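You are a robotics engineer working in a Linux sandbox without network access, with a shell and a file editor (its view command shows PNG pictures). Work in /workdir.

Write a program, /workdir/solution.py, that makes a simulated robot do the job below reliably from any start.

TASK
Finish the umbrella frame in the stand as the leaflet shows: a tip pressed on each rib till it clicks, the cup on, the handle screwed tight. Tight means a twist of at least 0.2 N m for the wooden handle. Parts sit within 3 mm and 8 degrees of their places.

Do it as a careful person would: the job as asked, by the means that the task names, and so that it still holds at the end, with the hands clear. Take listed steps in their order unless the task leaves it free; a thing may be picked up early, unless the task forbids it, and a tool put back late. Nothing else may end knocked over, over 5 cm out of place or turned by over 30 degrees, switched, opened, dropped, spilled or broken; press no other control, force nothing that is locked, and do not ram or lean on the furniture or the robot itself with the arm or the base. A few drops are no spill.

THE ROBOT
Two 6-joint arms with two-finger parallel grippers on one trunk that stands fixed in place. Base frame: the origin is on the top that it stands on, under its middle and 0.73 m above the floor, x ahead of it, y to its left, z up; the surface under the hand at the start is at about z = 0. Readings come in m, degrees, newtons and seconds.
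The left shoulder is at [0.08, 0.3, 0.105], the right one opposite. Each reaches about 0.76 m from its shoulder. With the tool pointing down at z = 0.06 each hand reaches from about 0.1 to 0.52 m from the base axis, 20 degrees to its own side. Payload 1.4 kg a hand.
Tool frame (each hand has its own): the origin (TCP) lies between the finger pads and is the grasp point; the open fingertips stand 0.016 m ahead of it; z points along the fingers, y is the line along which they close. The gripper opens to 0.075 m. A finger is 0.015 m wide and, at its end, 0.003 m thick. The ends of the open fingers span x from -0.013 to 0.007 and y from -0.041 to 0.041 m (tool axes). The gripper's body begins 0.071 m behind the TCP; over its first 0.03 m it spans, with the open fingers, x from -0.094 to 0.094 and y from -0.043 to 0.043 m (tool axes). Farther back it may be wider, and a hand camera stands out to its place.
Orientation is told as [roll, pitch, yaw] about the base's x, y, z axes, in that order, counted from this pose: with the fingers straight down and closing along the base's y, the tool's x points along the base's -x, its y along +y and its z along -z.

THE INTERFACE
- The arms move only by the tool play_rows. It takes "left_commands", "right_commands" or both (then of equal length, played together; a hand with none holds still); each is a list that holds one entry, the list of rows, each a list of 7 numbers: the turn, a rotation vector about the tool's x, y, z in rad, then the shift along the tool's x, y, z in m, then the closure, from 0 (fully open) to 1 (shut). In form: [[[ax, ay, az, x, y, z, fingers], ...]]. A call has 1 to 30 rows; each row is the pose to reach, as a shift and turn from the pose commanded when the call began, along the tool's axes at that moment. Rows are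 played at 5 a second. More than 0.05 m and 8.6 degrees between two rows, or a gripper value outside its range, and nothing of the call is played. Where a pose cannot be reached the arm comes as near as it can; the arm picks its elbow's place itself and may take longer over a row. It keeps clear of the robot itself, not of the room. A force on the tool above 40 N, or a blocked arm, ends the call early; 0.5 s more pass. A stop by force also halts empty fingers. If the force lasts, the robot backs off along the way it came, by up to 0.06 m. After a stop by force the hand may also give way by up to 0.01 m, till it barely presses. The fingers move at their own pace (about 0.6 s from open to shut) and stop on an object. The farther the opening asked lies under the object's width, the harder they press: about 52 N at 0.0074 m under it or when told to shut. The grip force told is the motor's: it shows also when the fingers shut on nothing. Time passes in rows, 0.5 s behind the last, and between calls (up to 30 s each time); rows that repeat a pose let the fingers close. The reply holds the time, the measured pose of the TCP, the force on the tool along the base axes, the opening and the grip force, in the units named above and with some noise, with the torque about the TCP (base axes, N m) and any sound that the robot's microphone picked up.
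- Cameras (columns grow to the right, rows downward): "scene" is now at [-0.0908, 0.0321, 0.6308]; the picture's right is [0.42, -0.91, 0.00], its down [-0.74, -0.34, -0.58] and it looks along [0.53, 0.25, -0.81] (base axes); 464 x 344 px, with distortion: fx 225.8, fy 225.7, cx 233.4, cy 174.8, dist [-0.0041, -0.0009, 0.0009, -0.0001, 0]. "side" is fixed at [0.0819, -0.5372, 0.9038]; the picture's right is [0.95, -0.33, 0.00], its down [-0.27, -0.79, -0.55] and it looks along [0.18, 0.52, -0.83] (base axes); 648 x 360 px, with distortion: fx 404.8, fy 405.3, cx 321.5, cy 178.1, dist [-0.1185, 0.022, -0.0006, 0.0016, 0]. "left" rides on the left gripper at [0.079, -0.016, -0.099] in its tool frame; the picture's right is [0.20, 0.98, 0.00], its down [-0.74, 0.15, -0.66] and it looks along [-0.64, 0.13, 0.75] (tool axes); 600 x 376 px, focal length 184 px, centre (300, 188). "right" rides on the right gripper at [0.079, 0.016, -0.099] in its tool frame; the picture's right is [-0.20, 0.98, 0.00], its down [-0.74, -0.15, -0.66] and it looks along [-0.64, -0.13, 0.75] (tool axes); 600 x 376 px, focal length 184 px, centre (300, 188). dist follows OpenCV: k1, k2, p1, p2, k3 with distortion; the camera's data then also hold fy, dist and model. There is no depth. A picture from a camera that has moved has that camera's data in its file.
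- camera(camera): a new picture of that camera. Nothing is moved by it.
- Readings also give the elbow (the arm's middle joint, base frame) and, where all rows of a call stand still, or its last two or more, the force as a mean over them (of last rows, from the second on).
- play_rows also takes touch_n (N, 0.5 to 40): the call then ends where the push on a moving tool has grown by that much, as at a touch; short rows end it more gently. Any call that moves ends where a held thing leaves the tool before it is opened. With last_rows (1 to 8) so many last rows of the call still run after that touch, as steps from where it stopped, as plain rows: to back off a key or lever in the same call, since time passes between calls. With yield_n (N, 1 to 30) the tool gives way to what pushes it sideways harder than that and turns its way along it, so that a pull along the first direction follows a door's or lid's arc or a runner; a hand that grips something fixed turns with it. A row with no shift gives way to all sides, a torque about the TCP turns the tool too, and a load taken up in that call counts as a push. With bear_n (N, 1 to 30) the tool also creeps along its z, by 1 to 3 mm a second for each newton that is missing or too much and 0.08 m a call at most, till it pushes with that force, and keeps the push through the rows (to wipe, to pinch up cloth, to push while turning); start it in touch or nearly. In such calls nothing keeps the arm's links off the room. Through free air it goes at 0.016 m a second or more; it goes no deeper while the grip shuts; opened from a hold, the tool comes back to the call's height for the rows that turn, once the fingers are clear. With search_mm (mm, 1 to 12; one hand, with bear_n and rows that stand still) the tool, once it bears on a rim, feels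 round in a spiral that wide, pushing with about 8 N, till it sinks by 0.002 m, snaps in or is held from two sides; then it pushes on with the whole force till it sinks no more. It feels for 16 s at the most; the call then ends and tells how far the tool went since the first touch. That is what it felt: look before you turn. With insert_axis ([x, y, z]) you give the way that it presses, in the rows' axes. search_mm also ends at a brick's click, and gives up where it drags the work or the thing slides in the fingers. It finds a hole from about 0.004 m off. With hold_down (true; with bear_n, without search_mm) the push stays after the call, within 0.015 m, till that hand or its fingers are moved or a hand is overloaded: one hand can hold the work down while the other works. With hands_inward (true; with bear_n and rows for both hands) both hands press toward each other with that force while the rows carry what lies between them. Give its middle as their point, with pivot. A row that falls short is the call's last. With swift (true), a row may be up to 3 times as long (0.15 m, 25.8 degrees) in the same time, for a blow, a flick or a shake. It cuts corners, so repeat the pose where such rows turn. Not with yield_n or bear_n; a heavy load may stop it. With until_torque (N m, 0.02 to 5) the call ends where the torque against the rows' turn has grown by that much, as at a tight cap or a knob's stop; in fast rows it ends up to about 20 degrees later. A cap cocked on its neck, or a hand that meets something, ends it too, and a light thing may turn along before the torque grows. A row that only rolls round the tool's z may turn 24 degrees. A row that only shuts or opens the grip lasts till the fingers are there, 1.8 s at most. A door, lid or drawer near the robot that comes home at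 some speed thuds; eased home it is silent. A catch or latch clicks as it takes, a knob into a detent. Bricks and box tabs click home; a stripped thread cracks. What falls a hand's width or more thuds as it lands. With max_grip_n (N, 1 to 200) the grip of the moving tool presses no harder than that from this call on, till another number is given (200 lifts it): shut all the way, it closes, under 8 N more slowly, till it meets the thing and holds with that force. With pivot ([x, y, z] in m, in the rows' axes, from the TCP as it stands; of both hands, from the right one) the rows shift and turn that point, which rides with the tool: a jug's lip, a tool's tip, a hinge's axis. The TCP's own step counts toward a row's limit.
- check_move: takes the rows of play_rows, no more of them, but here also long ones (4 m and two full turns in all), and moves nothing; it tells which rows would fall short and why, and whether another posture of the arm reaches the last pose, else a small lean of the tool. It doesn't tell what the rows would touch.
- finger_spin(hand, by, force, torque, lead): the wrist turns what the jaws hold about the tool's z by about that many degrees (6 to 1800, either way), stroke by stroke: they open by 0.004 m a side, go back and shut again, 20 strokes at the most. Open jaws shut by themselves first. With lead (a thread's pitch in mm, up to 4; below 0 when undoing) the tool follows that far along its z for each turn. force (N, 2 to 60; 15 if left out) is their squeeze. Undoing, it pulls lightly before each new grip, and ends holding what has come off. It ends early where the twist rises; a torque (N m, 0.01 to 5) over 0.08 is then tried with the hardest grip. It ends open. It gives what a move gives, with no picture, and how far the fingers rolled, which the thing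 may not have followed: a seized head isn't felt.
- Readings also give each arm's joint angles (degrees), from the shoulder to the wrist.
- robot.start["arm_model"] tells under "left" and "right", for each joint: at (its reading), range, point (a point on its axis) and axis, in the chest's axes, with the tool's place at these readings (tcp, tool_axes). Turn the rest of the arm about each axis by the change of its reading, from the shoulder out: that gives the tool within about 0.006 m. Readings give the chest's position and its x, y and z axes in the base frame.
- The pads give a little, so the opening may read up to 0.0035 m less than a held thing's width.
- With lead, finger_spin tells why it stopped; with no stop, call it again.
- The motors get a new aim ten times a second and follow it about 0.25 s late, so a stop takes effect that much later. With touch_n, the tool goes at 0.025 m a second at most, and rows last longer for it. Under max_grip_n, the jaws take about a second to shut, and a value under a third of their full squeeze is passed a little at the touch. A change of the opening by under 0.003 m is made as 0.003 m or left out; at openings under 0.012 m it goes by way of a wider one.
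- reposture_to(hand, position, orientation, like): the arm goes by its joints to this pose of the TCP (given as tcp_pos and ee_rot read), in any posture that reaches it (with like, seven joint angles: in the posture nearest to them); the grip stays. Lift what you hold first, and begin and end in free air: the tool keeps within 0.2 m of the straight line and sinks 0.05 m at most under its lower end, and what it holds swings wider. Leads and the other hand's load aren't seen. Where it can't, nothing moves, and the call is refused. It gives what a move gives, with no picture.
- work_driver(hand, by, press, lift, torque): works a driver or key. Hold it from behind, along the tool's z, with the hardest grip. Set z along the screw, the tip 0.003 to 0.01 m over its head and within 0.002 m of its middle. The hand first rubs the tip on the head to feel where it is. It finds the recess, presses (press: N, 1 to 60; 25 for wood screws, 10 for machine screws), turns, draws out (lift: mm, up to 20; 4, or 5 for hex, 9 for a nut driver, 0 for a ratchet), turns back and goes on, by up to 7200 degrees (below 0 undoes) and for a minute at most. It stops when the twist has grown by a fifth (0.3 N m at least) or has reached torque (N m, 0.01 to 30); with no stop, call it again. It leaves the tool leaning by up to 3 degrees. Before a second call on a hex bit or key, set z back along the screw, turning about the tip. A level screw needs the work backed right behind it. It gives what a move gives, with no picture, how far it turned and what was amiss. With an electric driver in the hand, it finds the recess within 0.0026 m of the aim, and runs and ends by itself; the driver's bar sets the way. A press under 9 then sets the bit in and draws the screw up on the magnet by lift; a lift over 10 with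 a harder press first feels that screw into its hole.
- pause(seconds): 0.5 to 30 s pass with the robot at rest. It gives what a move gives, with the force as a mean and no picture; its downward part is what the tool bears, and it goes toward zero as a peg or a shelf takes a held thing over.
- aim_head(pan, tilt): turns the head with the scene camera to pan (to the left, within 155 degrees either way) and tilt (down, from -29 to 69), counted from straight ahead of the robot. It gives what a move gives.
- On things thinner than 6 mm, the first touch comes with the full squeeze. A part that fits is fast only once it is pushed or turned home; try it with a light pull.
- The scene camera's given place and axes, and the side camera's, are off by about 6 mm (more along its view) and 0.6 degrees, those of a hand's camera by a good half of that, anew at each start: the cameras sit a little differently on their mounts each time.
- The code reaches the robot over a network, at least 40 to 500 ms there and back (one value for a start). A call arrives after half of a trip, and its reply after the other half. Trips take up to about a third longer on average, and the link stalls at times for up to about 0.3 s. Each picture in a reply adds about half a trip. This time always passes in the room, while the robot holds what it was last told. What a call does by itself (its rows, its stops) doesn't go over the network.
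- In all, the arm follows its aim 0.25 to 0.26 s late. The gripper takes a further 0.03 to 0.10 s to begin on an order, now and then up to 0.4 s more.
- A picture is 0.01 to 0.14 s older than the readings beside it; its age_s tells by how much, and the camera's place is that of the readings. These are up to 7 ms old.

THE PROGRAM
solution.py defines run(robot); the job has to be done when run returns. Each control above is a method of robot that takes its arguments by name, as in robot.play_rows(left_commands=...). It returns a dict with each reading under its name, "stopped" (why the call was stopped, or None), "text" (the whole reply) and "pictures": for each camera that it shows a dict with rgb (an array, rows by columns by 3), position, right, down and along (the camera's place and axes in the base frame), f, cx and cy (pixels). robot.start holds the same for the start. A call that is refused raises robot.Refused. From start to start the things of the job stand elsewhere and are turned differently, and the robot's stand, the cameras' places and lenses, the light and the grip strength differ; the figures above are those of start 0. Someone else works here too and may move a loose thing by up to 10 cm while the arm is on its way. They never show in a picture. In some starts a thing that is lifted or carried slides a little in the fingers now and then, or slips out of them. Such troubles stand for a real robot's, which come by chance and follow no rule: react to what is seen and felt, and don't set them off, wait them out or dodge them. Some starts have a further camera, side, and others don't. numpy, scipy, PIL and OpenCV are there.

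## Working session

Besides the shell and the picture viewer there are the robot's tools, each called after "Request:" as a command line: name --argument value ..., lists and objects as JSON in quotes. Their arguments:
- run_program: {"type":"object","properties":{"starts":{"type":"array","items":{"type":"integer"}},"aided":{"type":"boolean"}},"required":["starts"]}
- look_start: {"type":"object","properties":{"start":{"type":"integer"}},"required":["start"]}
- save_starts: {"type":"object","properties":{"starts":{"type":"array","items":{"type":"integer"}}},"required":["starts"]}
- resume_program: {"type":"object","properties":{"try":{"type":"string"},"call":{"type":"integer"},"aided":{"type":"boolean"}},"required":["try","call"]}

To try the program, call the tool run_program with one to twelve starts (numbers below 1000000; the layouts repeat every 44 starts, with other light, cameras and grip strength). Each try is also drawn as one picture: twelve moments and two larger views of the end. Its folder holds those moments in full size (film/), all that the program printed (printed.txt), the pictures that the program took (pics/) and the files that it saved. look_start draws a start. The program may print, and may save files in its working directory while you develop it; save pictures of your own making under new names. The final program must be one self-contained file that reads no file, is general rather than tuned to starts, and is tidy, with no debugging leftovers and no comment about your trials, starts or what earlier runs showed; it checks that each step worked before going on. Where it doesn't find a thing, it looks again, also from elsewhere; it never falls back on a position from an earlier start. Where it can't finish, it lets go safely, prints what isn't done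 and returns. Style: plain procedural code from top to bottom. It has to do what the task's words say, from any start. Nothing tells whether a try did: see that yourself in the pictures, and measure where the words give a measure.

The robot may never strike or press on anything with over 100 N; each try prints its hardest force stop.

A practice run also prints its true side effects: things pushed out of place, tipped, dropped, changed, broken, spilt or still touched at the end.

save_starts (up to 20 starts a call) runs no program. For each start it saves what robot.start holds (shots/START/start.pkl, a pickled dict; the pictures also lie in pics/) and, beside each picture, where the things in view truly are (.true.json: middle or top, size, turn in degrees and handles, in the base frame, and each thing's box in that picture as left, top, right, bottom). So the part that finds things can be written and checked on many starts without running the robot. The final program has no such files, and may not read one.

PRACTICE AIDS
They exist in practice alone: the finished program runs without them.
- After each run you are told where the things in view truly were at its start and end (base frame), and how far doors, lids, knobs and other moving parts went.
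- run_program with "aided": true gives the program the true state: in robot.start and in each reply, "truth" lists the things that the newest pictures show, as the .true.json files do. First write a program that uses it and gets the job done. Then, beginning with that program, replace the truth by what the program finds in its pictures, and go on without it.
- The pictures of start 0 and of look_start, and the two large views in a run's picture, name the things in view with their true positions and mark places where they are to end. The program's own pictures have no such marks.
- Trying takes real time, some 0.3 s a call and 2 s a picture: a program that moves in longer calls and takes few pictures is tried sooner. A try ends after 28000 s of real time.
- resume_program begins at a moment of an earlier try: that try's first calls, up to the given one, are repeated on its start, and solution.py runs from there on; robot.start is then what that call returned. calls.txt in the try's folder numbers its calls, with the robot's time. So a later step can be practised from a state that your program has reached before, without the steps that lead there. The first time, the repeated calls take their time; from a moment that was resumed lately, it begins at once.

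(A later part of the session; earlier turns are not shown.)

```bash
cd /workdir && cat src/60_plan* src/65_pick*
```

```text
# ---------------------------------------------------------------- choosing grasps and poses

PAD_POINT = np.array([-0.001, 0.0, 0.006])
APPROACH, HOVER = 0.04, 0.016
# Turn of the jaws from square across a part, and the share of its grip's height at which they take it.
# The usual hold comes first; the last ones take it by its ends or by its shank, which serves only to lay it elsewhere.
HOLDS = [(skew, 1.0) for skew in (0, -13, 13, -27, 27, -40, 40, -54, 54, 66, 78, 90, 102, 114)] + [(skew, 0.3) for skew in (0, -27, 27)]
# Shift of the part on the pads, spare opening, clearance of the fingers and merit: from a roomy grasp to a tight one.
GRASPS = ((0.0, 0.02, 0.004, 1.0), (0.0, 0.012, 0.003, 0.8), (0.0, 0.008, 0.0015, 0.5), (0.003, 0.006, 0.0008, 0.25),
          (0.0, 0.0045, 0.0002, 0.12), (0.0045, 0.006, -0.0005, 0.05))


def comfort(side, q, opening, room, held=None, fingers=True):
    """How far a pose is from obstacles and from the joints' ends: 1 at best, under 0 where it can't be taken."""
    free = (slack(q) - 3 * DEG) / (15 * DEG)
    return free if free < 0 else min(1.0, free, (clearance(side, q, opening, room, held, fingers) - 0.003) / 0.012)


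def is_standing(part):
    return part["axis"][2] > 0.75


def grasp_axes(part, skew):
    """Tool axes for taking a part, each with how much it is to be preferred; skew turns the jaws from square across it."""
    axis = part["axis"]
    if abs(axis[2]) > 0.75:
        tilt = turn_onto(UP, axis * np.sign(axis[2]))
        return [(tilt @ rz(yaw * DEG) @ rx(skew * DEG) @ tool_axes(0, lean * DEG), 1 - abs(lean - 28) / 150)
                for yaw in range(0, 360, 15) for lean in (-30, -15, 0, 18, 28, 40) if abs(skew) < 20]
    tilt = turn_onto(heading(yaw_of(axis)), axis) if abs(skew) > 60 else np.eye(3)
    return [(tilt @ rz(yaw_of(axis) + flip + skew * DEG) @ rx(roll * DEG) @ tool_axes(0, lean * DEG), 1 - abs(lean + 5) / 150 - abs(roll) / 50)
            for flip in (0, math.pi) for lean in range(-35, 46, 10) for roll in ((0, -12, 12, -24, 24) if abs(skew) < 20 else (0,))]


def grasp_with(part, share, R, room):
    """The pose with these axes that has the part between the pads and the fingers clear of what is under and around it."""
    by_ends = abs(part["axis"] @ R[:, 1]) > 0.9
    for pad, spare, margin, merit in GRASPS:
        p = (middle_of(part) if by_ends else point_of(part, share * SHAPES[part["kind"]]["grip"][0])) - R @ (PAD_POINT + [pad, 0, 0])
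        x, y, z, r = part_balls(in_tool(part, p, R)).T
        between = (x - r < 0.007) & (x + r > -0.015) & (z - r < 0.016)
        low, high = (y - r)[between].min(), (y + r)[between].max()
        p, opening = p + R[:, 1] * (low + high) / 2, min(high - low + spare, WIDEST)
        balls = np.vstack([fingers_at(p, R, opening), fingers_at(p, R, high - low - 0.002)])
        rise = (support_under(balls[:, :3], balls[:, 3] + margin) + balls[:, 3] - balls[:, 2]).max()
        x, _, z = PAD_POINT + [pad, 0, 0] - R[2] * max(rise, 0)
        balls[:, 2] += max(rise, 0)
        if z < 0.0135 and z - 0.0175 < x < 0.0045 and min(gap(balls, room), apart(balls, BODY)) > margin:
            return dict(p=p + UP * max(rise, 0), R=R, opening=opening, touches=rise > -0.001, merit=merit)
    return None


def picks(part, holds=HOLDS[:1]):
    """The ways in which the arms can pick a part up."""
    around, room, found = obstacles(part, floor=False), obstacles(part), []
    for skew, share, R, liking in [(*hold, *axes) for hold in holds for axes in grasp_axes(part, hold[0])]:
        sides = [side for side in SIGN if slack(joints_for(side, grip_point(part), R)) > 0 and (share == 1 or not is_standing(part))]
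        grasp = sides and grasp_with(part, share, R, around)
        for side in sides if grasp else ():
            low = comfort(side, joints_for(side, grasp["p"], R), grasp["opening"], room, fingers=False)
            for back in (UP, unit(UP * 0.3 - R[:, 2])) if low > 0 else ():
                high = comfort(side, joints_for(side, grasp["p"] + back * APPROACH, R), grasp["opening"], room)
                if high > 0 and gap(fingers_at(grasp["p"] + back * 0.015, R, grasp["opening"]), around) > 0:
                    failures = sum(s == side and norm(p - grasp["p"]) < 0.015 and norm(rotvec(axes.T @ R)) < 17 * DEG
                                   for s, p, axes in WORLD["failed"])
                    merit = liking * (1 - abs(math.sin(2 * skew * DEG)) * 0.6) * (0.1 + min(low, high, grasp["merit"])) * 0.3 ** failures
                    found.append(dict(grasp, part=part, side=side, back=back, skew=skew if share == 1 else 90, merit=merit))
                    break
    return found


def lean_of(held):
    """How far the tool leans when it holds this part upright."""
    return math.atan2(-held["axis"][0], -held["axis"][2])


def over(held, target, yaw, height):
    """The tool pose that holds a part upright on a target's axis, its lower end at this height."""
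    R = tool_axes(yaw, lean_of(held))
    R = turn_onto(R @ held["axis"], UP) @ R
    return top_of(target) * [1, 1, 0] + UP * height - R @ held["base"], R


def installs(side, held, target):
    """The headings under which an arm can put what it holds onto a target, with their merits, the best first."""
    shape, room, found = SHAPES[held["kind"]], obstacles(target), []
    for yaw in np.radians(np.arange(0, 360, 12)):
        low, high = (joints_for(side, *over(held, target, yaw, z)) for z in (shape["seat"], top_of(target)[2] + APPROACH))
        if min(slack(low), slack(high)) > 0:
            merit = min(comfort(side, q, shape["grip"][1] + 0.012, room) for q in (low, high))
            if merit > 0 and held["kind"] == "tip":
                pressed = bearing(side, low, grip_point(held), -26 * UP)
                merit = min(merit, 0.5 + slack(pressed) / (20 * DEG), 0.5 + apart(arm_balls(side, pressed, 0.0)[:HAND_BALLS + 8], BODY) / 0.04)
            if merit > 0:
                found.append((merit + 0.2 * min(slack(low), 0.6) - 0.1 * abs(low[4] - math.pi / 2) * min(merit, 1), yaw))
    return sorted(found, reverse=True)


def install_merit(side, held, target):
    """The best merit of installing a part that is held about like this."""
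    step = round(lean_of(held) / (10 * DEG))
    key = (side, held["kind"], step, target, len(WORLD["tipped"]))
    if key not in WORLD["installs"]:
        axis = tool_axes(0, step * 10 * DEG)[2]
        typical = dict(held, axis=axis, base=PAD_POINT + [0, 0, 0.003] - axis * SHAPES[held["kind"]]["grip"][0])
        WORLD["installs"][key] = max([0.0] + [merit for merit, _ in installs(side, typical, target)])
    return WORLD["installs"][key]


def open_targets(kind):
    """Where a part may go next: the first four tips go on neighbouring ribs."""
    if kind != "tip":
        return ["stud"]
    done = WORLD["tipped"]
    return [k for k in range(8) if k not in done and (not 0 < len(done) < 4 or {(k - 1) % 8, (k + 1) % 8} & done)]


def hardness(target):
    """How hard it would be to put the tips that lie on the table onto a rib; they are held from the side."""
    held = dict(kind="tip", axis=tool_axes(0, 80 * DEG)[2])
    ease = [install_merit("left" if part["base"][1] > -0.05 else "right", held, target) for part in WORLD["parts"]
            if part["kind"] == "tip" and not is_standing(part) and target != "stud"]
    return 1 - float(np.minimum(ease, 1).mean()) if ease else 0.0


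def direct_merit(pick):
    """How good a pick is for taking its part straight to the frame; 0 where that can't be done."""
    held = in_tool(pick["part"], pick["p"], pick["R"])
    return (abs(pick["skew"]) < 20) * pick["merit"] * min(1.0, max(install_merit(pick["side"], held, target) for target in open_targets(held["kind"])))


def choose(parts):
    """The best pick among these parts: one that leads straight to the frame if there is a fair one, and standing parts first."""
    found = []
    for part in parts:
        for holds in (HOLDS[:1], HOLDS[1:]):
            options = [dict(pick, value=max(direct_merit(pick), 0.2 * pick["merit"])) for pick in picks(part, holds)]
            found += options
            if any(pick["value"] > 0.5 for pick in options):
                break
    return max(found, default=None, key=lambda pick: pick["value"] * (1 + 3 * is_standing(pick["part"])) * min(1.0, pick["part"]["score"] / 0.4) ** 4)


def pushes(part):
    """Ways to push a part into the open with the shut fingers: merit, arm, tool axes, first and last place, the best first."""
    room, balls, middle, ways, found = obstacles(part), part_balls(part), middle_of(part), [], []
    floor = float(support_under(balls[:, :3]).min())
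    for way in map(heading, np.arange(12) * math.pi / 6):
        course = middle * [1, 1, 0] + np.outer((0.015, 0.03, 0.045, 0.06), way) + UP * (floor + 0.005)
        if gap(np.c_[course, np.full(4, 0.002)], room) > 0:
            above = np.array([[*course[-1, :2], 0.06, 0.0]])
            reach = min(norm(course[-1] - arm_base(side)) for side in SIGN)
            ways.append((min(gap(above, room), apart(above, BODY)) / 0.06 - 4 * abs(reach - 0.33) + 0.2 * RANDOM.random(), way))
    for yaw, lean, spin in itertools.product(np.radians(np.arange(0, 360, 20)), (0, 0.4, 0.75, 1.0), np.arange(4) * math.pi / 2):
        R = tool_axes(yaw, lean) @ rz(spin)
        fingers = fingers_at(0 * UP, R, 0.0)
        lowest = fingers[(fingers[:, 2] - fingers[:, 3]).argmin()]
        at = middle * [1, 1, 0] - lowest[:3] + UP * (floor + lowest[3] + 0.002)
        sides = [side for side in SIGN if slack(joints_for(side, at, R)) > 0]
        for openness, way in ways if sides else ():
            first = next(p for p in at - np.outer(np.arange(0.008, 0.2, 0.003), way) if apart(fingers + np.r_[p, 0], balls) > 0.004)
            stops = [first + UP * APPROACH, first, first + way * 0.025, first + way * 0.05]
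            for side in sides if min(gap(fingers + np.r_[p, 0], room) for p in stops) > 0.001 else ():
                merit = min(comfort(side, joints_for(side, p, R), 0.0, room, fingers=False) for p in stops)
                if merit > 0:
                    found.append((openness + 0.5 * merit - 0.3 * lean - 10 * norm(first - at), side, R, first, stops[-1]))
    return sorted(found, key=lambda f: -f[0])


def set_downs(side, held, picked):
    """Tool poses that lay the held part on a free spot of the table about as it was picked, with their merits, the best first."""
    axis, room, found = picked @ held["axis"], obstacles(), []
    level = turn_onto(axis, UP if axis[2] > 0.75 else unit(axis * [1, 1, 0])) @ picked
    for tried in range(900):
        if tried == 600 and found:
            break
        spot = np.array([RANDOM.uniform(0.12, 0.55), RANDOM.uniform(-0.42, 0.42), 0.0])
        R = rz(RANDOM.uniform(0, 2 * math.pi)) @ (level if tried < 600 else picked)
        if support_under(spot, 0.055) == 0 and gap(np.array([[*spot[:2], 0.06, 0.05]]), room) > 0:
            p = spot - R @ middle_of(held) + UP * resting(held["kind"], R @ held["axis"], spot[None])[0]
            merit = min(comfort(side, joints_for(side, p + UP * z, R), 0.05, room, fingers=False) for z in (0.005, APPROACH))
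            if merit > 0.2:
                found.append((merit - 0.5 * norm(spot - tool(side)[0]), p, R))
    found = sorted(found, key=lambda f: -f[0])[:40]
    return sorted(((0.1 * merit + max([0.0, *map(direct_merit, picks(in_world(held, p, R)))]), p, R) for merit, p, R in found), key=lambda f: -f[0])


def watch_merit(side, q, target, points):
    """How well this arm's camera would see points of what the other hand holds, across that hand's own view."""
    view = dict(view_from(side, q, joints_now(OTHER[side])), target=target)
    eye, (p, R) = view["p"], tool(OTHER[side])
    cross = norm(np.cross(unit((points[0] - eye) * [1, 1, 0]), unit((points[0] - p - R @ ARM[OTHER[side]]["mount"][0]) * [1, 1, 0])))
    stand = visible(view, stand_sites(eye - WORLD["stand"])[::4, :3] + WORLD["stand"] + unit(eye - WORLD["stand"]) * 0.02).mean()
    return visible(view, points).mean() ** 2 * min(1.0, stand / 0.6) ** 2 * (0.3 + 0.7 * cross) * 0.16 / max(norm(points[0] - eye), 0.16)


def watch_poses(side, target, points):
    """Joint values from which an arm can watch these points and leaves the other room to press, with their merits, the best first."""
    other, here = OTHER[side], joints_now(side)
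    solids, balls = obstacles(arm=other)
    pressing = [arm_balls(other, bearing(other, joints_now(other), 0 * UP, -force * UP), 0.0)[:HAND_BALLS + 2] for force in (0, 7, 14)]
    room, found = (solids, np.vstack([balls, np.vstack(pressing) + [0, 0, -0.015, 0.008]])), []
    if ARM[side]["opening"] == WIDEST and clearance(side, here, WIDEST, room) > 0.01:
        found.append((1.2 * watch_merit(side, here, target, points), here))
    for bearing_to, far, rise, aside, lean in itertools.product(np.radians(np.arange(0, 360, 20)), (0.15, 0.19, 0.24), (0.2, 0.5),
                                                                (-0.6, 0, 0.6), (0.55, 0.85)):
        R = tool_axes(bearing_to + aside, lean)
        eye = points[0] - far * (math.cos(rise) * heading(bearing_to) - math.sin(rise) * UP)
        q = joints_for(side, eye - R @ ARM[side]["mount"][0], R)
        if slack(q) > 5 * DEG and clearance(side, q, WIDEST, room) > 0.014:
            found.append((watch_merit(side, q, target, points), q))
    return sorted(found, key=lambda f: -f[0])


# ---------------------------------------------------------------- picking up and setting down

def still_held(side):
    """Whether the fingers hold anything; if not, the part counts as lost."""
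    if ARM[side]["held"] and LINK["reply"][side + "_grip_width"] < 0.003:
        log("   LOST", side, mm(tool(side)[0]))  #dbg
        ARM[side]["held"], WORLD["lost"] = None, tool(side)[0]
        calibrate(side)
    return ARM[side]["held"] is not None


def look_again(side, part, reach):
    """A part's place across the line of sight, corrected by a picture from the hand that is to take it; None if it isn't there."""
    view = look(side)
    axes = turn_onto(UP, middle_of(part) - view["p"])
    across = level_grid((-reach, -reach), (reach * 1.01, reach * 1.01), 0.001).reshape(-1, 3) @ axes.T
    found, scores = track([view], [part], across, (0.002, 0.002, 0.02, 0.1))
    found["base"] = found["base"] - axes[:, 2] * (axes[:, 2] @ (grip_point(found) - grip_point(part)))
    log("      again", show(found), np.round(scores, 2), round(shows(view, found), 2), "moved", mm(grip_point(found) - grip_point(part)))  #dbg
    return found if scores[0] > 0.08 and shows(view, found) > 0.2 else None


def come_down(side, p, R, back, touches):
    """Lowers the tool onto a place; where it is to touch the table there, the touch gives the table's true height."""
    if not (slide(side, p + back * 0.024, R) and settle(side, p + back * 0.012, R, 0.001, 4, back)
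            and creep(side, p - tool(side)[0] - UP * 0.006 * touches)):
        return False
    short = tool(side)[0][2] - p[2]
    log("      come down", touches, mm(tool(side)[0] - p), LINK["reply"][side + "_wrist_force"])  #dbg
    if touches and short > -0.004:
        if short < 0.008:
            ARM[side]["cal"][8] -= short
        return creep(side, UP * 0.8 * (0.006 + short))
    return True


def close_on(pick):
    """Brings the fingers round a part, checks by a picture that it is between the pads, and shuts them; returns what they hold."""
    side, R, offset = pick["side"], pick["R"], pick["p"] - grip_point(pick["part"])
    part = look_again(side, pick["part"], 0.01)
    for allowed in np.array([0.0025, 0.003, 0.004]) * (1 if pick["part"]["kind"] == "tip" else 1.5):
        part = part and come_down(side, grip_point(part) + offset, R, pick["back"], pick["touches"]) and look_again(side, part, 0.005)
        if not part:
            break
        miss = (tool(side)[0] - offset - grip_point(part)) @ R
        log("      between: miss", mm(miss))  #dbg
        if max(math.hypot(miss[0], miss[2]), abs(miss[1])) < allowed:
            held = dict(squared(in_tool(part, *tool(side))), sure=is_standing(part))
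            return held if grip(side, 0.0, max_grip_n=20 if part["kind"] == "cup" else 200) > 0.004 else None
        slide(side, tool(side)[0] + pick["back"] * 0.018, R)
    return None


def squared(held, turn=0.0):
    """A part as the shut pads set it, in their middle and square to them, and turned by an angle between them."""
    if abs(held["axis"][1]) > 0.9:
        return held
    axis = ry(turn) @ unit(np.clip(held["axis"], [-1, -0.04, -1], [1, 0.04, 1]))
    return dict(held, axis=axis, base=grip_point(held) * [1, 0, 1] - axis * SHAPES[held["kind"]]["grip"][0])


def pick_up(pick):
    """Takes a part and lifts it; tells whether the hand then holds it."""
    side, arm = pick["side"], ARM[pick["side"]]
    start, low = (joints_for(side, pick["p"] + pick["back"] * far, pick["R"]) for far in (APPROACH, 0))
    if not travel(side, start, pick["opening"], [low]):
        return False
    arm["held"], arm["picked"] = close_on(pick), pick
    if arm["held"]:
        WORLD["parts"] = [part for part in WORLD["parts"] if part is not pick["part"]]
    elif arm["opening"] == 0:
        grip(side, pick["opening"])
    p, R = tool(side)
    if p[2] < pick["p"][2] + 0.01:
        slide(side, p + UP * 0.014, R)
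    slide(side, pick["p"] + pick["back"] * APPROACH, R)
    calibrate(side)
    return still_held(side)


def set_down(side):
    """Lays the held part on a free spot of the table and lets go; tells whether the hand is then empty."""
    arm = ARM[side]
    for merit, p, R in set_downs(side, arm["held"], arm["picked"]["R"])[:6]:
        log("   SET DOWN", side, round(merit, 2), mm(p))  #dbg
        if travel(side, joints_for(side, p + UP * APPROACH, R), then=[joints_for(side, p, R)]) and still_held(side):
            slide(side, p + UP * 0.012, R)
            creep(side, UP * (p[2] - tool(side)[0][2] - 0.007))
            if still_held(side):
                WORLD["parts"].append(dict(in_world(arm["held"], p, R), score=0.7))
                arm["held"] = None
                grip(side, min(WIDEST, LINK["reply"][side + "_grip_width"] + 0.018))
                slide(side, p + UP * APPROACH, R)
        if not still_held(side):
            return True
    return False


def nudge(part):
    """Pushes a part that the fingers can't get round a little way into the open; tells whether that was done."""
    for merit, side, R, first, last in pushes(part)[:6]:
        log("NUDGE", show(part), side, round(merit, 2), mm(last - first))  #dbg
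        if travel(side, joints_for(side, first + UP * APPROACH, R), 0.0, [joints_for(side, p, R) for p in (first, last)]):
            if come_down(side, first - UP * 0.002, R, UP, True) and slide(side, last, R, step=0.005):
                part["base"] = part["base"] + 0.8 * (last - first)
            slide(side, tool(side)[0] + UP * APPROACH, R)
            calibrate(side)
            return True
    return False
```

```bash
cd /workdir && cat src/70_fit* src/80_screw* src/90_run*
```

```text
# ---------------------------------------------------------------- putting parts on the frame

def watch(side, target, elsewhere=False):
    """Brings this arm's camera to where it sees the lower end of what the other hand holds."""
    part = in_world(ARM[OTHER[side]]["held"], *tool(OTHER[side]))
    points = np.array([point_of(part, h) - UP * drop for h in (0.001, 0.007) for drop in (0.012, 0.006)])
    options = [(merit, q, norm(true_pose(side, q)[0] - tool(side)[0])) for merit, q in watch_poses(side, target, points)]
    options = [(merit, q, far) for merit, q, far in options if far > 0.05 or not elsewhere]
    log("   watch", side, [round(float(o[0]), 2) for o in options[:3]], len(options))  #dbg
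    return any(far < 0.001 or travel(side, q, WIDEST, make_room=False) for merit, q, far in options[:4])


def measure_held(side, target, afresh):
    """Measures with both hands' cameras, against the stand, where the held part is; tells whether both saw it.
    Its axis is measured only afresh, and counts for little where it is known well from the pick."""
    own, other, held = look_at_stand(side), look_at_stand(OTHER[side]), ARM[side]["held"]
    if not other:
        return False
    for view in filter(None, (own, other) if afresh else ()):
        learn_from(view)
    own = own or look(side)
    p, R = own["tool"]
    hand = {side: (p, R, LINK["reply"][side + "_grip_width"])}
    views = [dict(view, target=target, hands=view["hands"] | hand) for view in (own, other)]
    turns, reach, tilt = (np.radians(np.arange(-32, 33, 8)), 0.007, 0.1) if afresh else ([0.0], 0.004, 0.03)
    shifts = level_grid((-reach, -reach), (reach * 1.01, reach * 1.01), 0.001).reshape(-1, 3)[:, [0, 2, 1]] @ R.T
    part, scores = track(views, [in_world(squared(held, turn), p, R) for turn in turns], shifts, (0.004, 0.004, tilt, tilt))
    log("   held", mm(part["base"] - top_of(target)), part["axis"], np.round(scores, 2), "in tool", mm(grip_point(in_tool(part, *tool(side)))), round(lean_of(in_tool(part, *tool(side))) / DEG), "| true", truth_error(part))  #dbg
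    if scores[0] < 0.06 or scores[1] < 0.12:
        return False
    seen, entry = in_tool(part, *tool(side)), SHAPES[part["kind"]]["mouth"] + 0.003
    share = afresh * (0.2 if held["sure"] and angle_between(seen["axis"], held["axis"]) < 12 * DEG else 1.0)
    axis = unit(held["axis"] + share * (seen["axis"] - held["axis"]))
    held.update(axis=axis, base=point_of(seen, entry) - entry * axis)
    return True


def hover(side):
    """Brings the held part over one of its open places; returns that place and the hand's heading, or None."""
    held = ARM[side]["held"]
    options = [(min(merit, 0.7) + 0.1 * merit + 0.5 * hardness(target), target, yaw) for target in open_targets(held["kind"])
               for merit, yaw in installs(side, held, target)[:3]]
    for merit, target, yaw in sorted(options, key=lambda option: -option[0])[:5]:
        top = top_of(target)[2]
        high, low = (joints_for(side, *over(held, target, yaw, z)) for z in (top + APPROACH, SHAPES[held["kind"]]["seat"]))
        log("   hover", side, target, round(merit, 2), "yaw", round(yaw / DEG), "lean", round(lean_of(held) / DEG), np.round(np.degrees(high)))  #dbg
        arrived = travel(side, high, then=[low]) and slide(side, *over(held, target, yaw, top + HOVER), step=0.006)
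        if not still_held(side):
            break
        if arrived:
            return target, yaw
    return None


def line_up(side, target, yaw):
    """Sets the held part upright just over its place, as the cameras confirm; tells whether that worked."""
    held, top, afresh = ARM[side]["held"], top_of(target), True
    shape = SHAPES[held["kind"]]
    for attempt in range(8):
        if not measure_held(side, target, afresh):
            afresh = True
            if attempt > 4 or not still_held(side) or not watch(OTHER[side], target, elsewhere=attempt > 0):
                return False
            continue
        part = in_world(held, *tool(side))
        miss, upright = point_of(part, shape["mouth"]) - top, part["axis"][2] > math.cos(3 * DEG)
        if norm(miss[:2]) < 0.0006 + 0.0001 * attempt and 0 < miss[2] < 0.008 and upright:
            return True
        p, R = over(held, target, yaw, top[2] + 0.0045 - shape["mouth"])
        if comfort(side, joints_for(side, *over(held, target, yaw, shape["seat"])), 0.0, obstacles(target)) < -0.1:
            return False
        if not ((upright or slide(side, p + UP * 0.012, R)) and settle(side, p, R, 0.0005)):
            return False
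        afresh = part["axis"][2] < math.cos(10 * DEG)
    return False


def height_of(side):
    return in_world(ARM[side]["held"], *tool(side))["base"][2]


def bear_down(side, line, force, sway=0.0):
    """Pushes the held part with a force down the vertical through a tool pose, swaying it to all sides with another."""
    held, (p, R) = ARM[side]["held"], line
    q = joints_for(side, np.r_[p[:2], tool(side)[0][2]], R)
    aside = [sway * heading(k * math.pi / 6) for k in range(14 if sway else 0)] + [0 * UP] * 3
    points = [bearing(side, q, grip_point(held), push - force * UP) for push in aside]
    if force > 10 and not is_parked(OTHER[side]) and not reachable(side, through(side, points)):
        ease_off(side)
        park(OTHER[side])
    play(side, through(side, points, step=0.02, turn=5 * DEG))
    part = in_world(held, *tool(side))  #dbg
    log("      bear", force, sway, mm(part["base"] - [*(p + R @ held["base"])[:2], 0]), LINK["reply"].get(side + "_mean force"), LINK["reply"][side + "_grip_width"], "| true", truth_error(part))  #dbg


def ease_off(side):
    play(side, through(side, [joints_now(side)] * 2))


def rise(side):
    p, R = tool(side)
    slide(side, p + UP * 0.028, R, step=0.008)


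def seen_below(side, target, height):
    """Whether the cameras see the held part on its rib or the stud, with its lower end under a height."""
    if not (still_held(side) and measure_held(side, target, False)):
        return False
    part = in_world(ARM[side]["held"], *tool(side))
    return part["base"][2] < height and norm((point_of(part, SHAPES[part["kind"]]["mouth"] + 0.002) - top_of(target))[:2]) < 0.0022


def slip_on(side, target, yaw):
    """Lowers the held part over the end of its rib or the stud; tells whether it has caught."""
    kind = ARM[side]["held"]["kind"]
    for attempt in range(4):
        if not line_up(side, target, yaw):
            return False
        line, aim = tool(side), height_of(side)
        while aim > SHAPES[kind]["caught"] - 0.008 and height_of(side) - aim < 0.005 and creep(side, -UP * 0.006):
            aim -= 0.006
        for force in (4, 8) if kind == "tip" else ():
            bear_down(side, line, force)
        if seen_below(side, target, SHAPES[kind]["caught"]):
            return True
        log("   NOT CAUGHT")  #dbg
        ease_off(side)
        rise(side)
        if not still_held(side):
            break
        ARM[side]["held"]["sure"] = False
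    return False


def press_home(side, target):
    """Presses the held tip down its rib, harder and harder till it clicks or is seen to be home; tells whether it is."""
    line, LINK["heard"] = tool(side), ""
    for force, sway in ((18, 0), (20, 4), (24, 5), (29, 6)):
        bear_down(side, line, force, sway)
        astray = norm((tool(side)[0] - line[0])[:2]) > 0.009
        ease_off(side)
        if "snap" in LINK["heard"] or "click" in LINK["heard"] or seen_below(side, target, SHAPES["tip"]["seat"] + 0.0015):
            return True
        if astray or not still_held(side):
            break
    return False


def sits(view, kind, target):
    """How far above its seat a view shows a part on the frame, and how clearly."""
    shifts = np.outer(np.arange(-0.002, 0.014, 0.001), UP)
    part, scores = track([dict(view, target=target)], [seated(kind, target)], shifts, (0.0004, 0.003, 0.02, 0.02))
    log("   sits", view["camera"], kind, target, mm(part["base"] - seated(kind, target)["base"]), np.round(scores, 2), "| true", truth_error(part))  #dbg
    return part["base"][2] - SHAPES[kind]["seat"], scores[0]


def fit(side, target, yaw):
    """Puts the held part on the frame and lets go; tells whether it is there."""
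    kind = ARM[side]["held"]["kind"]
    for attempt in range(3):
        if not slip_on(side, target, yaw):
            return False
        if kind != "tip" or press_home(side, target):
            break
        rise(side)
        if not still_held(side) or attempt == 2:
            return False
        ARM[side]["held"]["sure"] = False
    ease_off(side)
    ARM[side]["held"] = None
    grip(side, SHAPES[kind]["grip"][1] + 0.018)
    rise(side)
    views = (look_at_stand(each) for each in (OTHER[side], side))
    if not any(sits(view, kind, target)[1] > 0.2 for view in views if view):
        WORLD["lost"] = top_of(target)
        return False
    if kind == "tip":
        WORLD["tipped"].add(target)
    else:
        WORLD["on stud"].append(kind)
    return True


# ---------------------------------------------------------------- screwing the handle tight

# The torque readings include up to 0.15 N m of the joints' friction, so they have to show well over the 0.2 N m asked for.
TIGHT, TIGHT_ENOUGH = 0.46, 0.36


def round_handle(side, lean, yaws):
    """Joint values that keep the pads on either side of the handle under these headings of the hand."""
    axis = tool_axes(0, lean)[2]
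    held = dict(kind="handle", axis=axis, base=PAD_POINT / 2 - axis * SHAPES["handle"]["grip"][0])
    return [joints_for(side, *over(held, "stud", yaw, SHAPES["handle"]["seat"] + 0.004)) for yaw in yaws]


def stroke_plans():
    """Arm, lean and first and last heading for turning the handle, the best first: a long stroke with a steep hand."""
    room, plans = obstacles("stud"), []
    for side, lean in itertools.product(SIGN, np.radians([30, 35, 40, 45, 55, 65, 75])):
        yaws = yaw_of(WORLD["stand"] - arm_base(side)) + np.radians(np.arange(50, -51, -5))
        free = [comfort(side, q, WIDEST, room) > 0.2 for q in round_handle(side, lean, yaws)]
        runs = [[yaw for yaw, _ in run] for is_free, run in itertools.groupby(zip(yaws, free), lambda pair: pair[1]) if is_free]
        plans += [(run[0] - run[-1] - 1.5 * lean, side, lean, run[0], run[-1]) for run in runs if len(run) > 6]
    return [plan[1:] for plan in sorted(plans, reverse=True)]


def swing(side, lean, start, end, **options):
    """Swings the hand round the handle from one heading to another; tells whether it got there."""
    points = led(side, round_handle(side, lean, np.linspace(start, end, 2 + int(abs(end - start) / (7 * DEG)))))[1::2]
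    return play(side, through(side, points + points[-1:]), **options)


def stroke(side, lean, start, end):
    """Turns the handle clockwise, in small steps once it resists; tells the greatest twist that was felt, or None for empty fingers."""
    if grip(side, 0.0, max_grip_n=30) < 0.02:
        return None
    yaw = end if swing(side, lean, start, end, until_torque=0.15) else end + angle_between(tool(side)[1][:, 1], heading(end + math.pi / 2))
    twist = LINK["reply"][side + "_moment"][2]
    log("   stroke", round((start - yaw) / DEG), twist, LINK["reply"][side + "_grip_width"], truth("handle", UP))  #dbg
    while yaw > end + 3 * DEG and twist < TIGHT and swing(side, lean, yaw, yaw - 3 * DEG, max_grip_n=200):
        yaw, twist = yaw - 3 * DEG, max(twist, LINK["reply"][side + "_moment"][2])
        log("      step", LINK["reply"][side + "_moment"], truth("handle", UP))  #dbg
    ease_off(side)
    grip(side, 0.056)
    anchor(side)
    swing(side, lean, yaw, start)
    return twist


def screw_tight():
    """Screws the handle down stroke by stroke; tells whether it is tight."""
    for side, lean, start, end in stroke_plans()[:6]:
        log("SCREW", side, round(lean / DEG), round(start / DEG), round(end / DEG))  #dbg
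        middle = (start + end) / 2
        sweep = round_handle(side, lean, (middle, start, middle, end))
        p, R = true_pose(side, sweep[0])
        away = p - 0.04 * heading(middle) - UP * 0.005
        if not (park(OTHER[side]) and slack(joints_for(side, away, R)) > 0 and travel(side, joints_for(side, away, R), WIDEST, sweep)):
            continue
        twists = []
        if slide(side, p, R) and swing(side, lean, middle, start):
            while len(twists) * (start - end) < 7 * 2 * math.pi and not is_tight(twists):
                twist = stroke(side, lean, start, end)
                if twist is None:
                    break
                twists.append(twist)
        grip(side, WIDEST)
        swing(side, lean, start, middle)
        slide(side, away, R)
        view = look_at_stand(side)
        if is_tight(twists) and (not view or sits(view, "handle", "stud")[0] < 0.0025):
            print("Handle tightened; the twist read %.2f N m." % max(twists))
            return True
    return False


def is_tight(twists):
    """Whether the last stroke reached the full twist, or the last two enough of it before the pads slipped."""
    return bool(twists) and twists[-1] >= TIGHT or len(twists) > 1 and min(twists[-2:]) >= TIGHT_ENOUGH


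# ---------------------------------------------------------------- the job

def fetch(kind):
    """Gets a part of this kind into a hand; returns that hand, or None."""
    misses = 0
    for attempt in range(16):
        if "lost" in WORLD or all(part["kind"] != kind for part in WORLD["parts"]):
            if not search(kind, WORLD.pop("lost", None)):
                return None
        parts = [part for part in WORLD["parts"] if part["kind"] == kind]
        plan = choose(parts) or dict(part=parts[attempt % len(parts)], side=None, value=0.0)
        log("PLAN", show(plan["part"]), plan["side"], "value %.2f" % plan["value"])  #dbg
        part = inspect(plan["part"], plan["side"])
        pick = part and choose([part])
        on_peg = part and kind == "tip" and is_standing(part)
        if part and not on_peg and (not pick or misses > 2) and nudge(part):
            misses = 0
        elif pick and (pick["value"] > 0.5 * plan["value"] or attempt % 3 == 2):
            log("PICK", show(pick["part"]), pick["side"], "merit %.2f direct %.2f" % (pick["merit"], direct_merit(pick)), "skew", pick["skew"], "lean", round(lean_of(in_tool(pick["part"], pick["p"], pick["R"])) / DEG), "open", mm(pick["opening"]), "back", pick["back"][2] == 1)  #dbg
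            if pick_up(pick):
                return pick["side"]
            WORLD["failed"].append((pick["side"], pick["p"], pick["R"]))
            misses += 1
    return None


def mount(kind):
    """Fetches a part of this kind and fits it on the frame; tells whether that worked."""
    for attempt in range(6):
        side = fetch(kind)
        if side is None:
            return False
        for _ in range(2):
            place = still_held(side) and abs(ARM[side]["picked"]["skew"]) < 45 and hover(side)
            if place and watch(OTHER[side], place[0]) and fit(side, *place):
                log("=== MOUNTED", kind, place[0])  #dbg
                return True
        if still_held(side) and not set_down(side):
            return False
    return False


def let_go():
    """Lays down whatever is still in a hand and takes both arms out of the way."""
    for side in SIGN:
        if still_held(side):
            set_down(side)
    for side in (*SIGN, *SIGN):
        if "leaflet" in WORLD:
            park(side)


def assemble():
    """Does the leaflet's steps in their order; returns what is left undone."""
    if not get_ready():
        return "everything, as the stand wasn't made out"
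    while len(WORLD["tipped"]) < COUNT["tip"]:
        if not mount("tip"):
            return "%d of the tips, the cup and the handle" % (COUNT["tip"] - len(WORLD["tipped"]))
    if not mount("cup"):
        return "the cup and the handle"
    if not mount("handle"):
        return "the handle"
    return None if screw_tight() else "screwing the handle tight"


def run(robot):
    begin(robot)
    try:
        undone = assemble()
        print("Not done: %s." % undone if undone else "The frame is finished.")
    except Exception:  #dbg
        import traceback; log(traceback.format_exc()); print("CRASH")  #dbg
    finally:
        let_go()
        dump()  #dbg
```

```bash
cd /workdir && for s in 30 2 32; do echo "=========== $s"; P="PICK|===|LOST|SEARCH|SET DOWN|NOT CAUGHT|NO WAY|NUDGE|Trace|Error|CHECK|REFUSED|STOP|hover" W=170 dev/sm 034 $s; done
```

```text
=========== 30
[54 93s] PICK tip [362. 241. 26.] yaw -112 tilt 0 s0.74 f0.54 err [-2.5 0.6 -0.5] 0 left m1.10 d1.04 skew 0 lean 28 open 31.6 back True
[64 110s] hover left 1 0.8 yaw 336 lean 28 [31. 11. 64. 76. 92. 7.]
[90 150s] === MOUNTED tip 1
[96 161s] PICK tip [361. 302. 25.] yaw -82 tilt 0 s0.79 f0.54 err [-3.4 0.9 -0.6] 0 left m1.10 d1.03 skew 0 lean 28 open 31.6 back True
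[106 178s] hover left 0 0.8 yaw 324 lean 27 [34. 22. 49. 81. 88. -1.]
[133 220s] === MOUNTED tip 0
[139 231s] PICK tip [311. 302. 26.] yaw -143 tilt 0 s0.77 f0.57 err [-2.8 1.6 -0.5] 0 left m1.10 d1.04 skew 0 lean 28 open 31.6 back True
[152 257s] hover left 2 0.78 yaw 324 lean 27 [31. 1. 76. 75. 87. -4.]
[176 288s] === MOUNTED tip 2
[182 300s] PICK tip [309. 242. 26.] yaw 36 tilt 0 s0.74 f0.41 err [-4.4 1. -0.5] 0 left m1.01 d1.01 skew 0 lean 40 open 31.6 back True
[192 314s] hover left 7 1.22 yaw 324 lean 39 [41. 9. 71. 59. 93. 5.]
[219 358s] === MOUNTED tip 7
[225 368s] PICK tip [434. 134. 5.] yaw 74 tilt 86 s0.75 f0.46 err [-1.4 1.2 0. ] 85 left m0.85 d0.85 skew 0 lean 62 open 31.6 back True
[236 388s] hover left 6 0.86 yaw 324 lean 61 [ 52. -14. 108. 24. 104. 8.]
[254 414s] STOP stopped in row 7 (left hand): the arm was blocked; the commanded pose is now the measured one []
[259 420s] === MOUNTED tip 6
[272 452s] PICK tip [174. 122. 5.] yaw 154 tilt 86 s0.68 f0.34 err [-4.3 1. 0.1] 85 right m0.76 d0.76 skew 0 lean 72 open 31.6 back True
[274 460s] NO WAY right [ 89.6479 38.0502 72.8669 61.9731 111.2143 -62.8918]
[275 460s] CHECK 20 right hand row 18, 19, 20 (row 18: the arm would meet the other arm; short by 0.01 m and 4.0 degrees; no clear posture reaches the last pose from here
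[281 473s] NUDGE tip [229. 271. 5.] yaw -93 tilt 87 s0.73 f0.54 err [-3.8 1. 0.3] 86 left 0.45 [ 0. -50. 0.]
[296 503s] PICK tip [177. 120. 5.] yaw 154 tilt 86 s0.75 f0.44 err [-2. -0.3 0. ] 85 left m0.88 d0.53 skew 0 lean -62 open 31.6 back True
[307 520s] hover left 3 0.58 yaw 192 lean -61 [ 76. -9. 113. 73. 151. -94.]
[332 560s] === MOUNTED tip 3
[339 574s] PICK tip [573. 185. 5.] yaw 123 tilt 86 s0.80 f0.49 err [ 0.6 -0.3 0.1] 85 left m0.88 d0.45 skew 0 lean -62 open 31.6 back True
[352 597s] hover left 5 0.6 yaw 192 lean -61 [ 79. 10. 94. 78. 151. -86.]
[384 655s] === MOUNTED tip 5
[391 671s] NUDGE tip [228. 241. 5.] yaw -93 tilt 86 s0.74 f0.51 err [-5.5 1. 0.2] 85 left 0.5 [ 0. -50. 0.]
[410 714s] PICK tip [225. 201. 5.] yaw -99 tilt 87 s0.54 f0.53 err [-1.1 2.2 0.2] 85 right m0.84 d0.38 skew 0 lean -62 open 31.6 back True
[422 738s] hover right 4 0.35 yaw 180 lean -62 [ 86. 22. 78. 70. 154. -99.]
[446 773s] === MOUNTED tip 4
[455 793s] PICK cup [210. 147. 7.] yaw -69 tilt 0 s0.76 f0.50 err [-3.3 -0.9 -0.7] 0 left m1.01 d1.01 skew 0 lean 40 open 60.0 back True
[467 817s] hover left stud 0.81 yaw 324 lean 41 [41. -5. 83. 60. 94. 4.]
[492 860s] === MOUNTED cup stud
[500 873s] PICK handle [418. -91. 14.] yaw -59 tilt 86 s0.74 f0.28 err [-2.3 -0.4 -0.6] 87 right m0.84 d0.84 skew 0 lean 82 open 52.0 back True
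[521 913s] hover right stud 0.81 yaw 60 lean 81 [ 51. -10. 111. -4. 83. 1.]
[541 941s] === MOUNTED handle stud
[624 1177s] STOP stopped in row 4 (left hand): the torque grew by the amount asked; the commanded pose is now the measured one []
=========== 2
[57 93s] PICK tip [364. 142. 26.] yaw -111 tilt 0 s0.71 f0.43 err [-2.1 1.7 -0.5] 0 left m1.01 d1.01 skew 0 lean 40 open 31.6 back True
[70 120s] hover left 1 0.81 yaw 324 lean 40 [38. 20. 57. 60. 90. 4.]
[93 146s] === MOUNTED tip 1
[99 155s] PICK tip [412. 200. 25.] yaw -162 tilt 0 s0.79 f0.44 err [-3.5 0.6 -0.7] 0 left m1.01 d1.01 skew 0 lean 40 open 31.6 back True
[110 176s] hover left 2 0.81 yaw 324 lean 39 [41. 11. 69. 60. 92. 5.]
[139 209s] === MOUNTED tip 2
[145 219s] PICK tip [362. 201. 25.] yaw -122 tilt 0 s0.80 f0.37 err [-3.7 1.1 -0.7] 0 left m1.01 d1.01 skew 0 lean 40 open 31.6 back True
[156 235s] hover left 3 0.81 yaw 312 lean 40 [45. 5. 76. 57. 88. -1.]
[187 271s] === MOUNTED tip 3
[193 282s] PICK tip [411. 140. 25.] yaw -132 tilt 0 s0.72 f0.45 err [-4. -1.3 -0.6] 0 left m1.01 d1.01 skew 0 lean 40 open 31.6 back True
[203 298s] hover left 4 0.81 yaw 312 lean 39 [52. 10. 69. 59. 92. 5.]
[228 327s] === MOUNTED tip 4
[236 342s] PICK tip [219. 131. 6.] yaw -4 tilt 86 s0.66 f0.27 err [1.3 3.5 0.5] 85 right m0.84 d0.84 skew 0 lean 82 open 31.6 back True
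[248 360s] hover right 0 1.29 yaw 72 lean 81 [ 18. 3. 108. -7. 38. -16.]
[275 397s] STOP stopped in row 6 (right hand): the arm was blocked; the commanded pose is now the measured one []
[280 402s] === MOUNTED tip 0
[290 419s] PICK tip [411. 114. 17.] yaw -30 tilt 87 s0.78 f0.41 err [-2.4 -0.7 0. ] 85 left m0.62 d0.32 skew 0 lean 92 open 23.6 back True
[302 438s] hover left 5 0.8 yaw 348 lean 92 [ 73. 4. 121. -42. 151. -3.]
[328 475s] === MOUNTED tip 5
[328 475s] NO WAY left [ 12.9425 34.9855 66.5362 67.0979 82.1111 -39.9126]
[336 490s] PICK tip [472. 235. 13.] yaw 81 tilt 150 s0.77 f0.37 err [-3.8 -0.4 1.4] 148 left m1.10 d0.00 skew 90 lean -152 open 31.6 back True
[348 511s] SET DOWN left 0.09 [442.7 327.4 28.6]
[360 532s] PICK tip [450. 314. 5.] yaw 94 tilt 87 s0.78 f0.35 err [-4.9 0.1 -0. ] 85 left m0.95 d0.95 skew 0 lean 62 open 31.6 back True
[371 546s] hover left 6 1.29 yaw 336 lean 62 [ 60. 12. 81. 27. 121. 20.]
[401 588s] === MOUNTED tip 6
[409 600s] PICK tip [525. 3. 5.] yaw -11 tilt 87 s0.67 f0.46 err [-0.9 -0.8 0.1] 85 left m0.67 d0.00 skew 90 lean -25 open 48.6 back True
[420 618s] SET DOWN left 0.82 [208.2 156. 17.8]
[445 673s] PICK tip [213. 146. 5.] yaw 130 tilt 86 s0.56 f0.37 err [-6.1 -0.2 0.1] 85 right m0.37 d0.30 skew 13 lean 75 open 25.4 back True
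[467 714s] hover right 7 0.5 yaw 72 lean 74 [ 15. -1. 104. 16. 37. -30.]
[493 750s] === MOUNTED tip 7
[501 767s] PICK cup [252. 71. 8.] yaw 73 tilt 0 s0.50 f0.31 err [-2. -1.8 0. ] 0 left m1.01 d1.01 skew 0 lean 40 open 60.0 back True
[515 793s] hover left stud 0.81 yaw 312 lean 42 [45. 19. 55. 61. 88. -0.]
[538 822s] === MOUNTED cup stud
[550 836s] PICK handle [ 469. -227. 23.] yaw -3 tilt 110 s0.66 f0.20 err [-1. 0.5 -1.3] 111 right m0.99 d0.00 skew 90 lean 116 open 52.0 back True
[561 853s] SET DOWN right 1.19 [ 367. -320.4 21.2]
[573 872s] PICK handle [ 376. -334. 15.] yaw -54 tilt 86 s0.75 f0.31 err [-4.4 -0.8 -0.4] 87 right m1.10 d1.10 skew 0 lean 82 open 52.0 back True
[583 886s] hover right stud 0.81 yaw 36 lean 82 [ 42. -17. 118. -3. 97. -5.]
[610 923s] === MOUNTED handle stud
[688 1142s] STOP stopped in row 10 (left hand): the torque grew by the amount asked; the commanded pose is now the measured one []
=========== 32
[54 80s] PICK tip [363. 140. 25.] yaw 177 tilt 0 s0.81 f0.30 err [-1.7 -0.3 -0.6] 0 right m1.10 d1.08 skew 0 lean 28 open 31.6 back True
[67 109s] hover right 6 0.81 yaw 36 lean 28 [33. 14. 60. 75. 89. -4.]
[97 151s] === MOUNTED tip 6
[103 161s] PICK tip [413. 201. 25.] yaw 156 tilt 1 s0.80 f0.32 err [-1.6 0.4 -0.7] 0 left m1.01 d1.01 skew 0 lean 40 open 31.6 back True
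[113 178s] hover left 5 0.81 yaw 312 lean 39 [53. 23. 53. 65. 93. 5.]
[139 212s] === MOUNTED tip 5
[145 224s] PICK tip [360. 200. 25.] yaw -78 tilt 0 s0.74 f0.25 err [-3.7 -0.2 -0.6] 0 left m1.01 d1.01 skew 0 lean 40 open 31.6 back True
[155 240s] hover left 4 0.81 yaw 312 lean 40 [51. 12. 69. 61. 92. 3.]
[183 276s] === MOUNTED tip 4
[189 287s] PICK tip [412. 140. 25.] yaw 170 tilt 0 s0.81 f0.35 err [-1.5 -0.8 -0.7] 0 left m1.01 d1.01 skew 0 lean 40 open 31.6 back True
[202 308s] hover left 3 0.92 yaw 312 lean 40 [45. 7. 74. 60. 90. -3.]
[226 335s] === MOUNTED tip 3
[237 361s] PICK tip [223. -73. 5.] yaw -49 tilt 86 s0.75 f0.43 err [-3.6 -0.3 0.2] 85 left m1.03 d1.03 skew 0 lean 92 open 31.6 back True
[251 388s] hover left 2 0.97 yaw 312 lean 92 [ 33. -18. 140. -33. 76. 2.]
[274 425s] STOP stopped in row 8 (left hand): the arm was blocked; the commanded pose is now the measured one []
[279 430s] === MOUNTED tip 2
[289 449s] PICK tip [179. -65. 5.] yaw -64 tilt 86 s0.70 f0.45 err [-2.4 0.9 0.2] 85 right m0.79 d0.79 skew 0 lean 62 open 31.6 back True
[300 465s] hover right 7 1.22 yaw 24 lean 61 [ 36. -8. 103. 22. 101. 5.]
[323 497s] STOP stopped in row 7 (right hand): the arm was blocked; the commanded pose is now the measured one []
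[328 504s] STOP stopped in row 24 (right hand): the arm was blocked; the commanded pose is now the measured one []
[333 510s] === MOUNTED tip 7
[346 538s] PICK tip [240. -16. 5.] yaw -77 tilt 86 s0.71 f0.37 err [-4.5 1.6 0.1] 85 left m0.66 d0.30 skew 0 lean 82 open 23.6 back True
[362 572s] hover left 1 0.69 yaw 288 lean 82 [ 22. 1. 112. -10. 41. -10.]
[381 600s] STOP stopped in row 7 (left hand): the arm was blocked; the commanded pose is now the measured one []
[386 605s] === MOUNTED tip 1
[405 649s] PICK tip [63. 39. 5.] yaw -20 tilt 86 s0.68 f0.38 err [-3.1 -4.5 0.1] 85 left m0.06 d0.04 skew 13 lean 67 open 18.3 back True
[424 681s] hover left 0 0.6 yaw 288 lean 68 [ 28. 13. 84. 22. 50. -17.]
[451 726s] NOT CAUGHT
[481 765s] NOT CAUGHT
[496 781s] NOT CAUGHT
[500 784s] hover left 0 0.29 yaw 288 lean 71 [25. 15. 86. 18. 42. -5.]
[507 790s] SET DOWN left 1.03 [189. 184.6 21.7]
[512 803s] STOP stopped in row 1 (left hand): the force on the tool passed its limit at 40 N (the readings are from after the stop); the commanded pose is now the measure
[520 813s] PICK tip [184. 148. 5.] yaw 1 tilt 86 s0.75 f0.41 err [-4.2 -1.1 0.1] 85 left m0.74 d0.74 skew 0 lean 62 open 31.6 back True
[533 835s] hover left 0 0.78 yaw 288 lean 62 [ 30. 18. 74. 35. 54. -22.]
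[559 877s] STOP stopped in row 6 (left hand): the arm was blocked; the commanded pose is now the measured one []
[564 885s] STOP stopped in row 25 (left hand): the arm was blocked; the commanded pose is now the measured one []
[569 893s] STOP stopped in row 26 (left hand): the arm was blocked; the commanded pose is now the measured one []
[574 898s] === MOUNTED tip 0
[581 907s] SEARCH cup [ 0.5366 -0.4242 0.008 ]
[600 935s] PICK cup [ 314. -243. 18.] yaw -113 tilt 24 s0.71 f0.33 err [-5.8 -0.2 3.4] 24 right m1.01 d1.01 skew 0 lean 40 open 60.0 back True
[612 954s] hover right stud 0.81 yaw 48 lean 39 [39. 12. 63. 64. 86. -9.]
[637 991s] === MOUNTED cup stud
[645 1006s] PICK handle [267. 10. 15.] yaw 171 tilt 86 s0.67 f0.32 err [-0.6 1.4 0.1] 87 right m0.95 d0.95 skew 0 lean 62 open 52.0 back True
[656 1026s] hover right stud 0.81 yaw 36 lean 61 [42. -7. 91. 33. 96. 2.]
[681 1061s] === MOUNTED handle stud
[744 1239s] STOP stopped in row 4 (right hand): the torque grew by the amount asked; the commanded pose is now the measured one []
[790 1310s] STOP stopped in row 4 (right hand): the torque grew by the amount asked; the commanded pose is now the measured one []
```

```bash
cd /workdir && cat dev/sm dev/lg dev/stand.py; python3 dev/stand.py 034_start30 034_start2 034_start32
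```

```text
#!/bin/bash
# usage: sm RUN START [from] [to] : key events
sed -n '/recentre/,$p' /workdir/runs/$1_start$2/log.txt | grep -E "${P:-PICK|===|LOST|SEARCH|SET DOWN|NOT CAUGHT|hover|NO WAY|SCREW|Trace|Error|CHECK|REFUSED}" | awk -v a=${3:-0} -v b=${4:-99999} '{n=substr($1,2)+0} n>=a && n<=b' | sed -e 's/  */ /g' -e 's/score /s/; s/ fit / f/; s/merit /m/; s/direct /d/; s/would fall short: //; s/; it does with.*//; s/ (1 is at the shoulder)//' | cut -c1-${W:-150}
#!/bin/bash
# usage: lg RUN START [pattern-to-exclude]
sed -n '/recentre/,$p' /workdir/runs/$1_start$2/log.txt | grep -v -E "${3:-refine|  part |locate|board}" | cut -c1-${W:-200}
import pickle,sys,numpy as np
for run in sys.argv[1:]:
    L=pickle.load(open(f'/workdir/runs/{run}/log.pkl','rb')); last={}
    for i,e in enumerate(L):
        for t in e.get('truth',[]):
            if t['name'] in('frame stand','tip board','handle board','tipping leaflet'):
                v=(tuple(t['centre']),t['yaw'])
                if t['name'] in last and v!=last[t['name']]: print(run,i,e['tag'],t['name'],v)
                last[t['name']]=v
034_start30 105 move tip board ((0.336, 0.271, 0.01), -90.0)
034_start2 155 move tip board ((0.386, 0.171, 0.01), -90.0)
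034_start32 112 move tip board ((0.386, 0.17, 0.01), -90.0)
034_start32 812 move frame stand ((0.386, -0.031, 0.105), -92.0)
034_start32 814 move frame stand ((0.385, -0.031, 0.105), -92.0)
```

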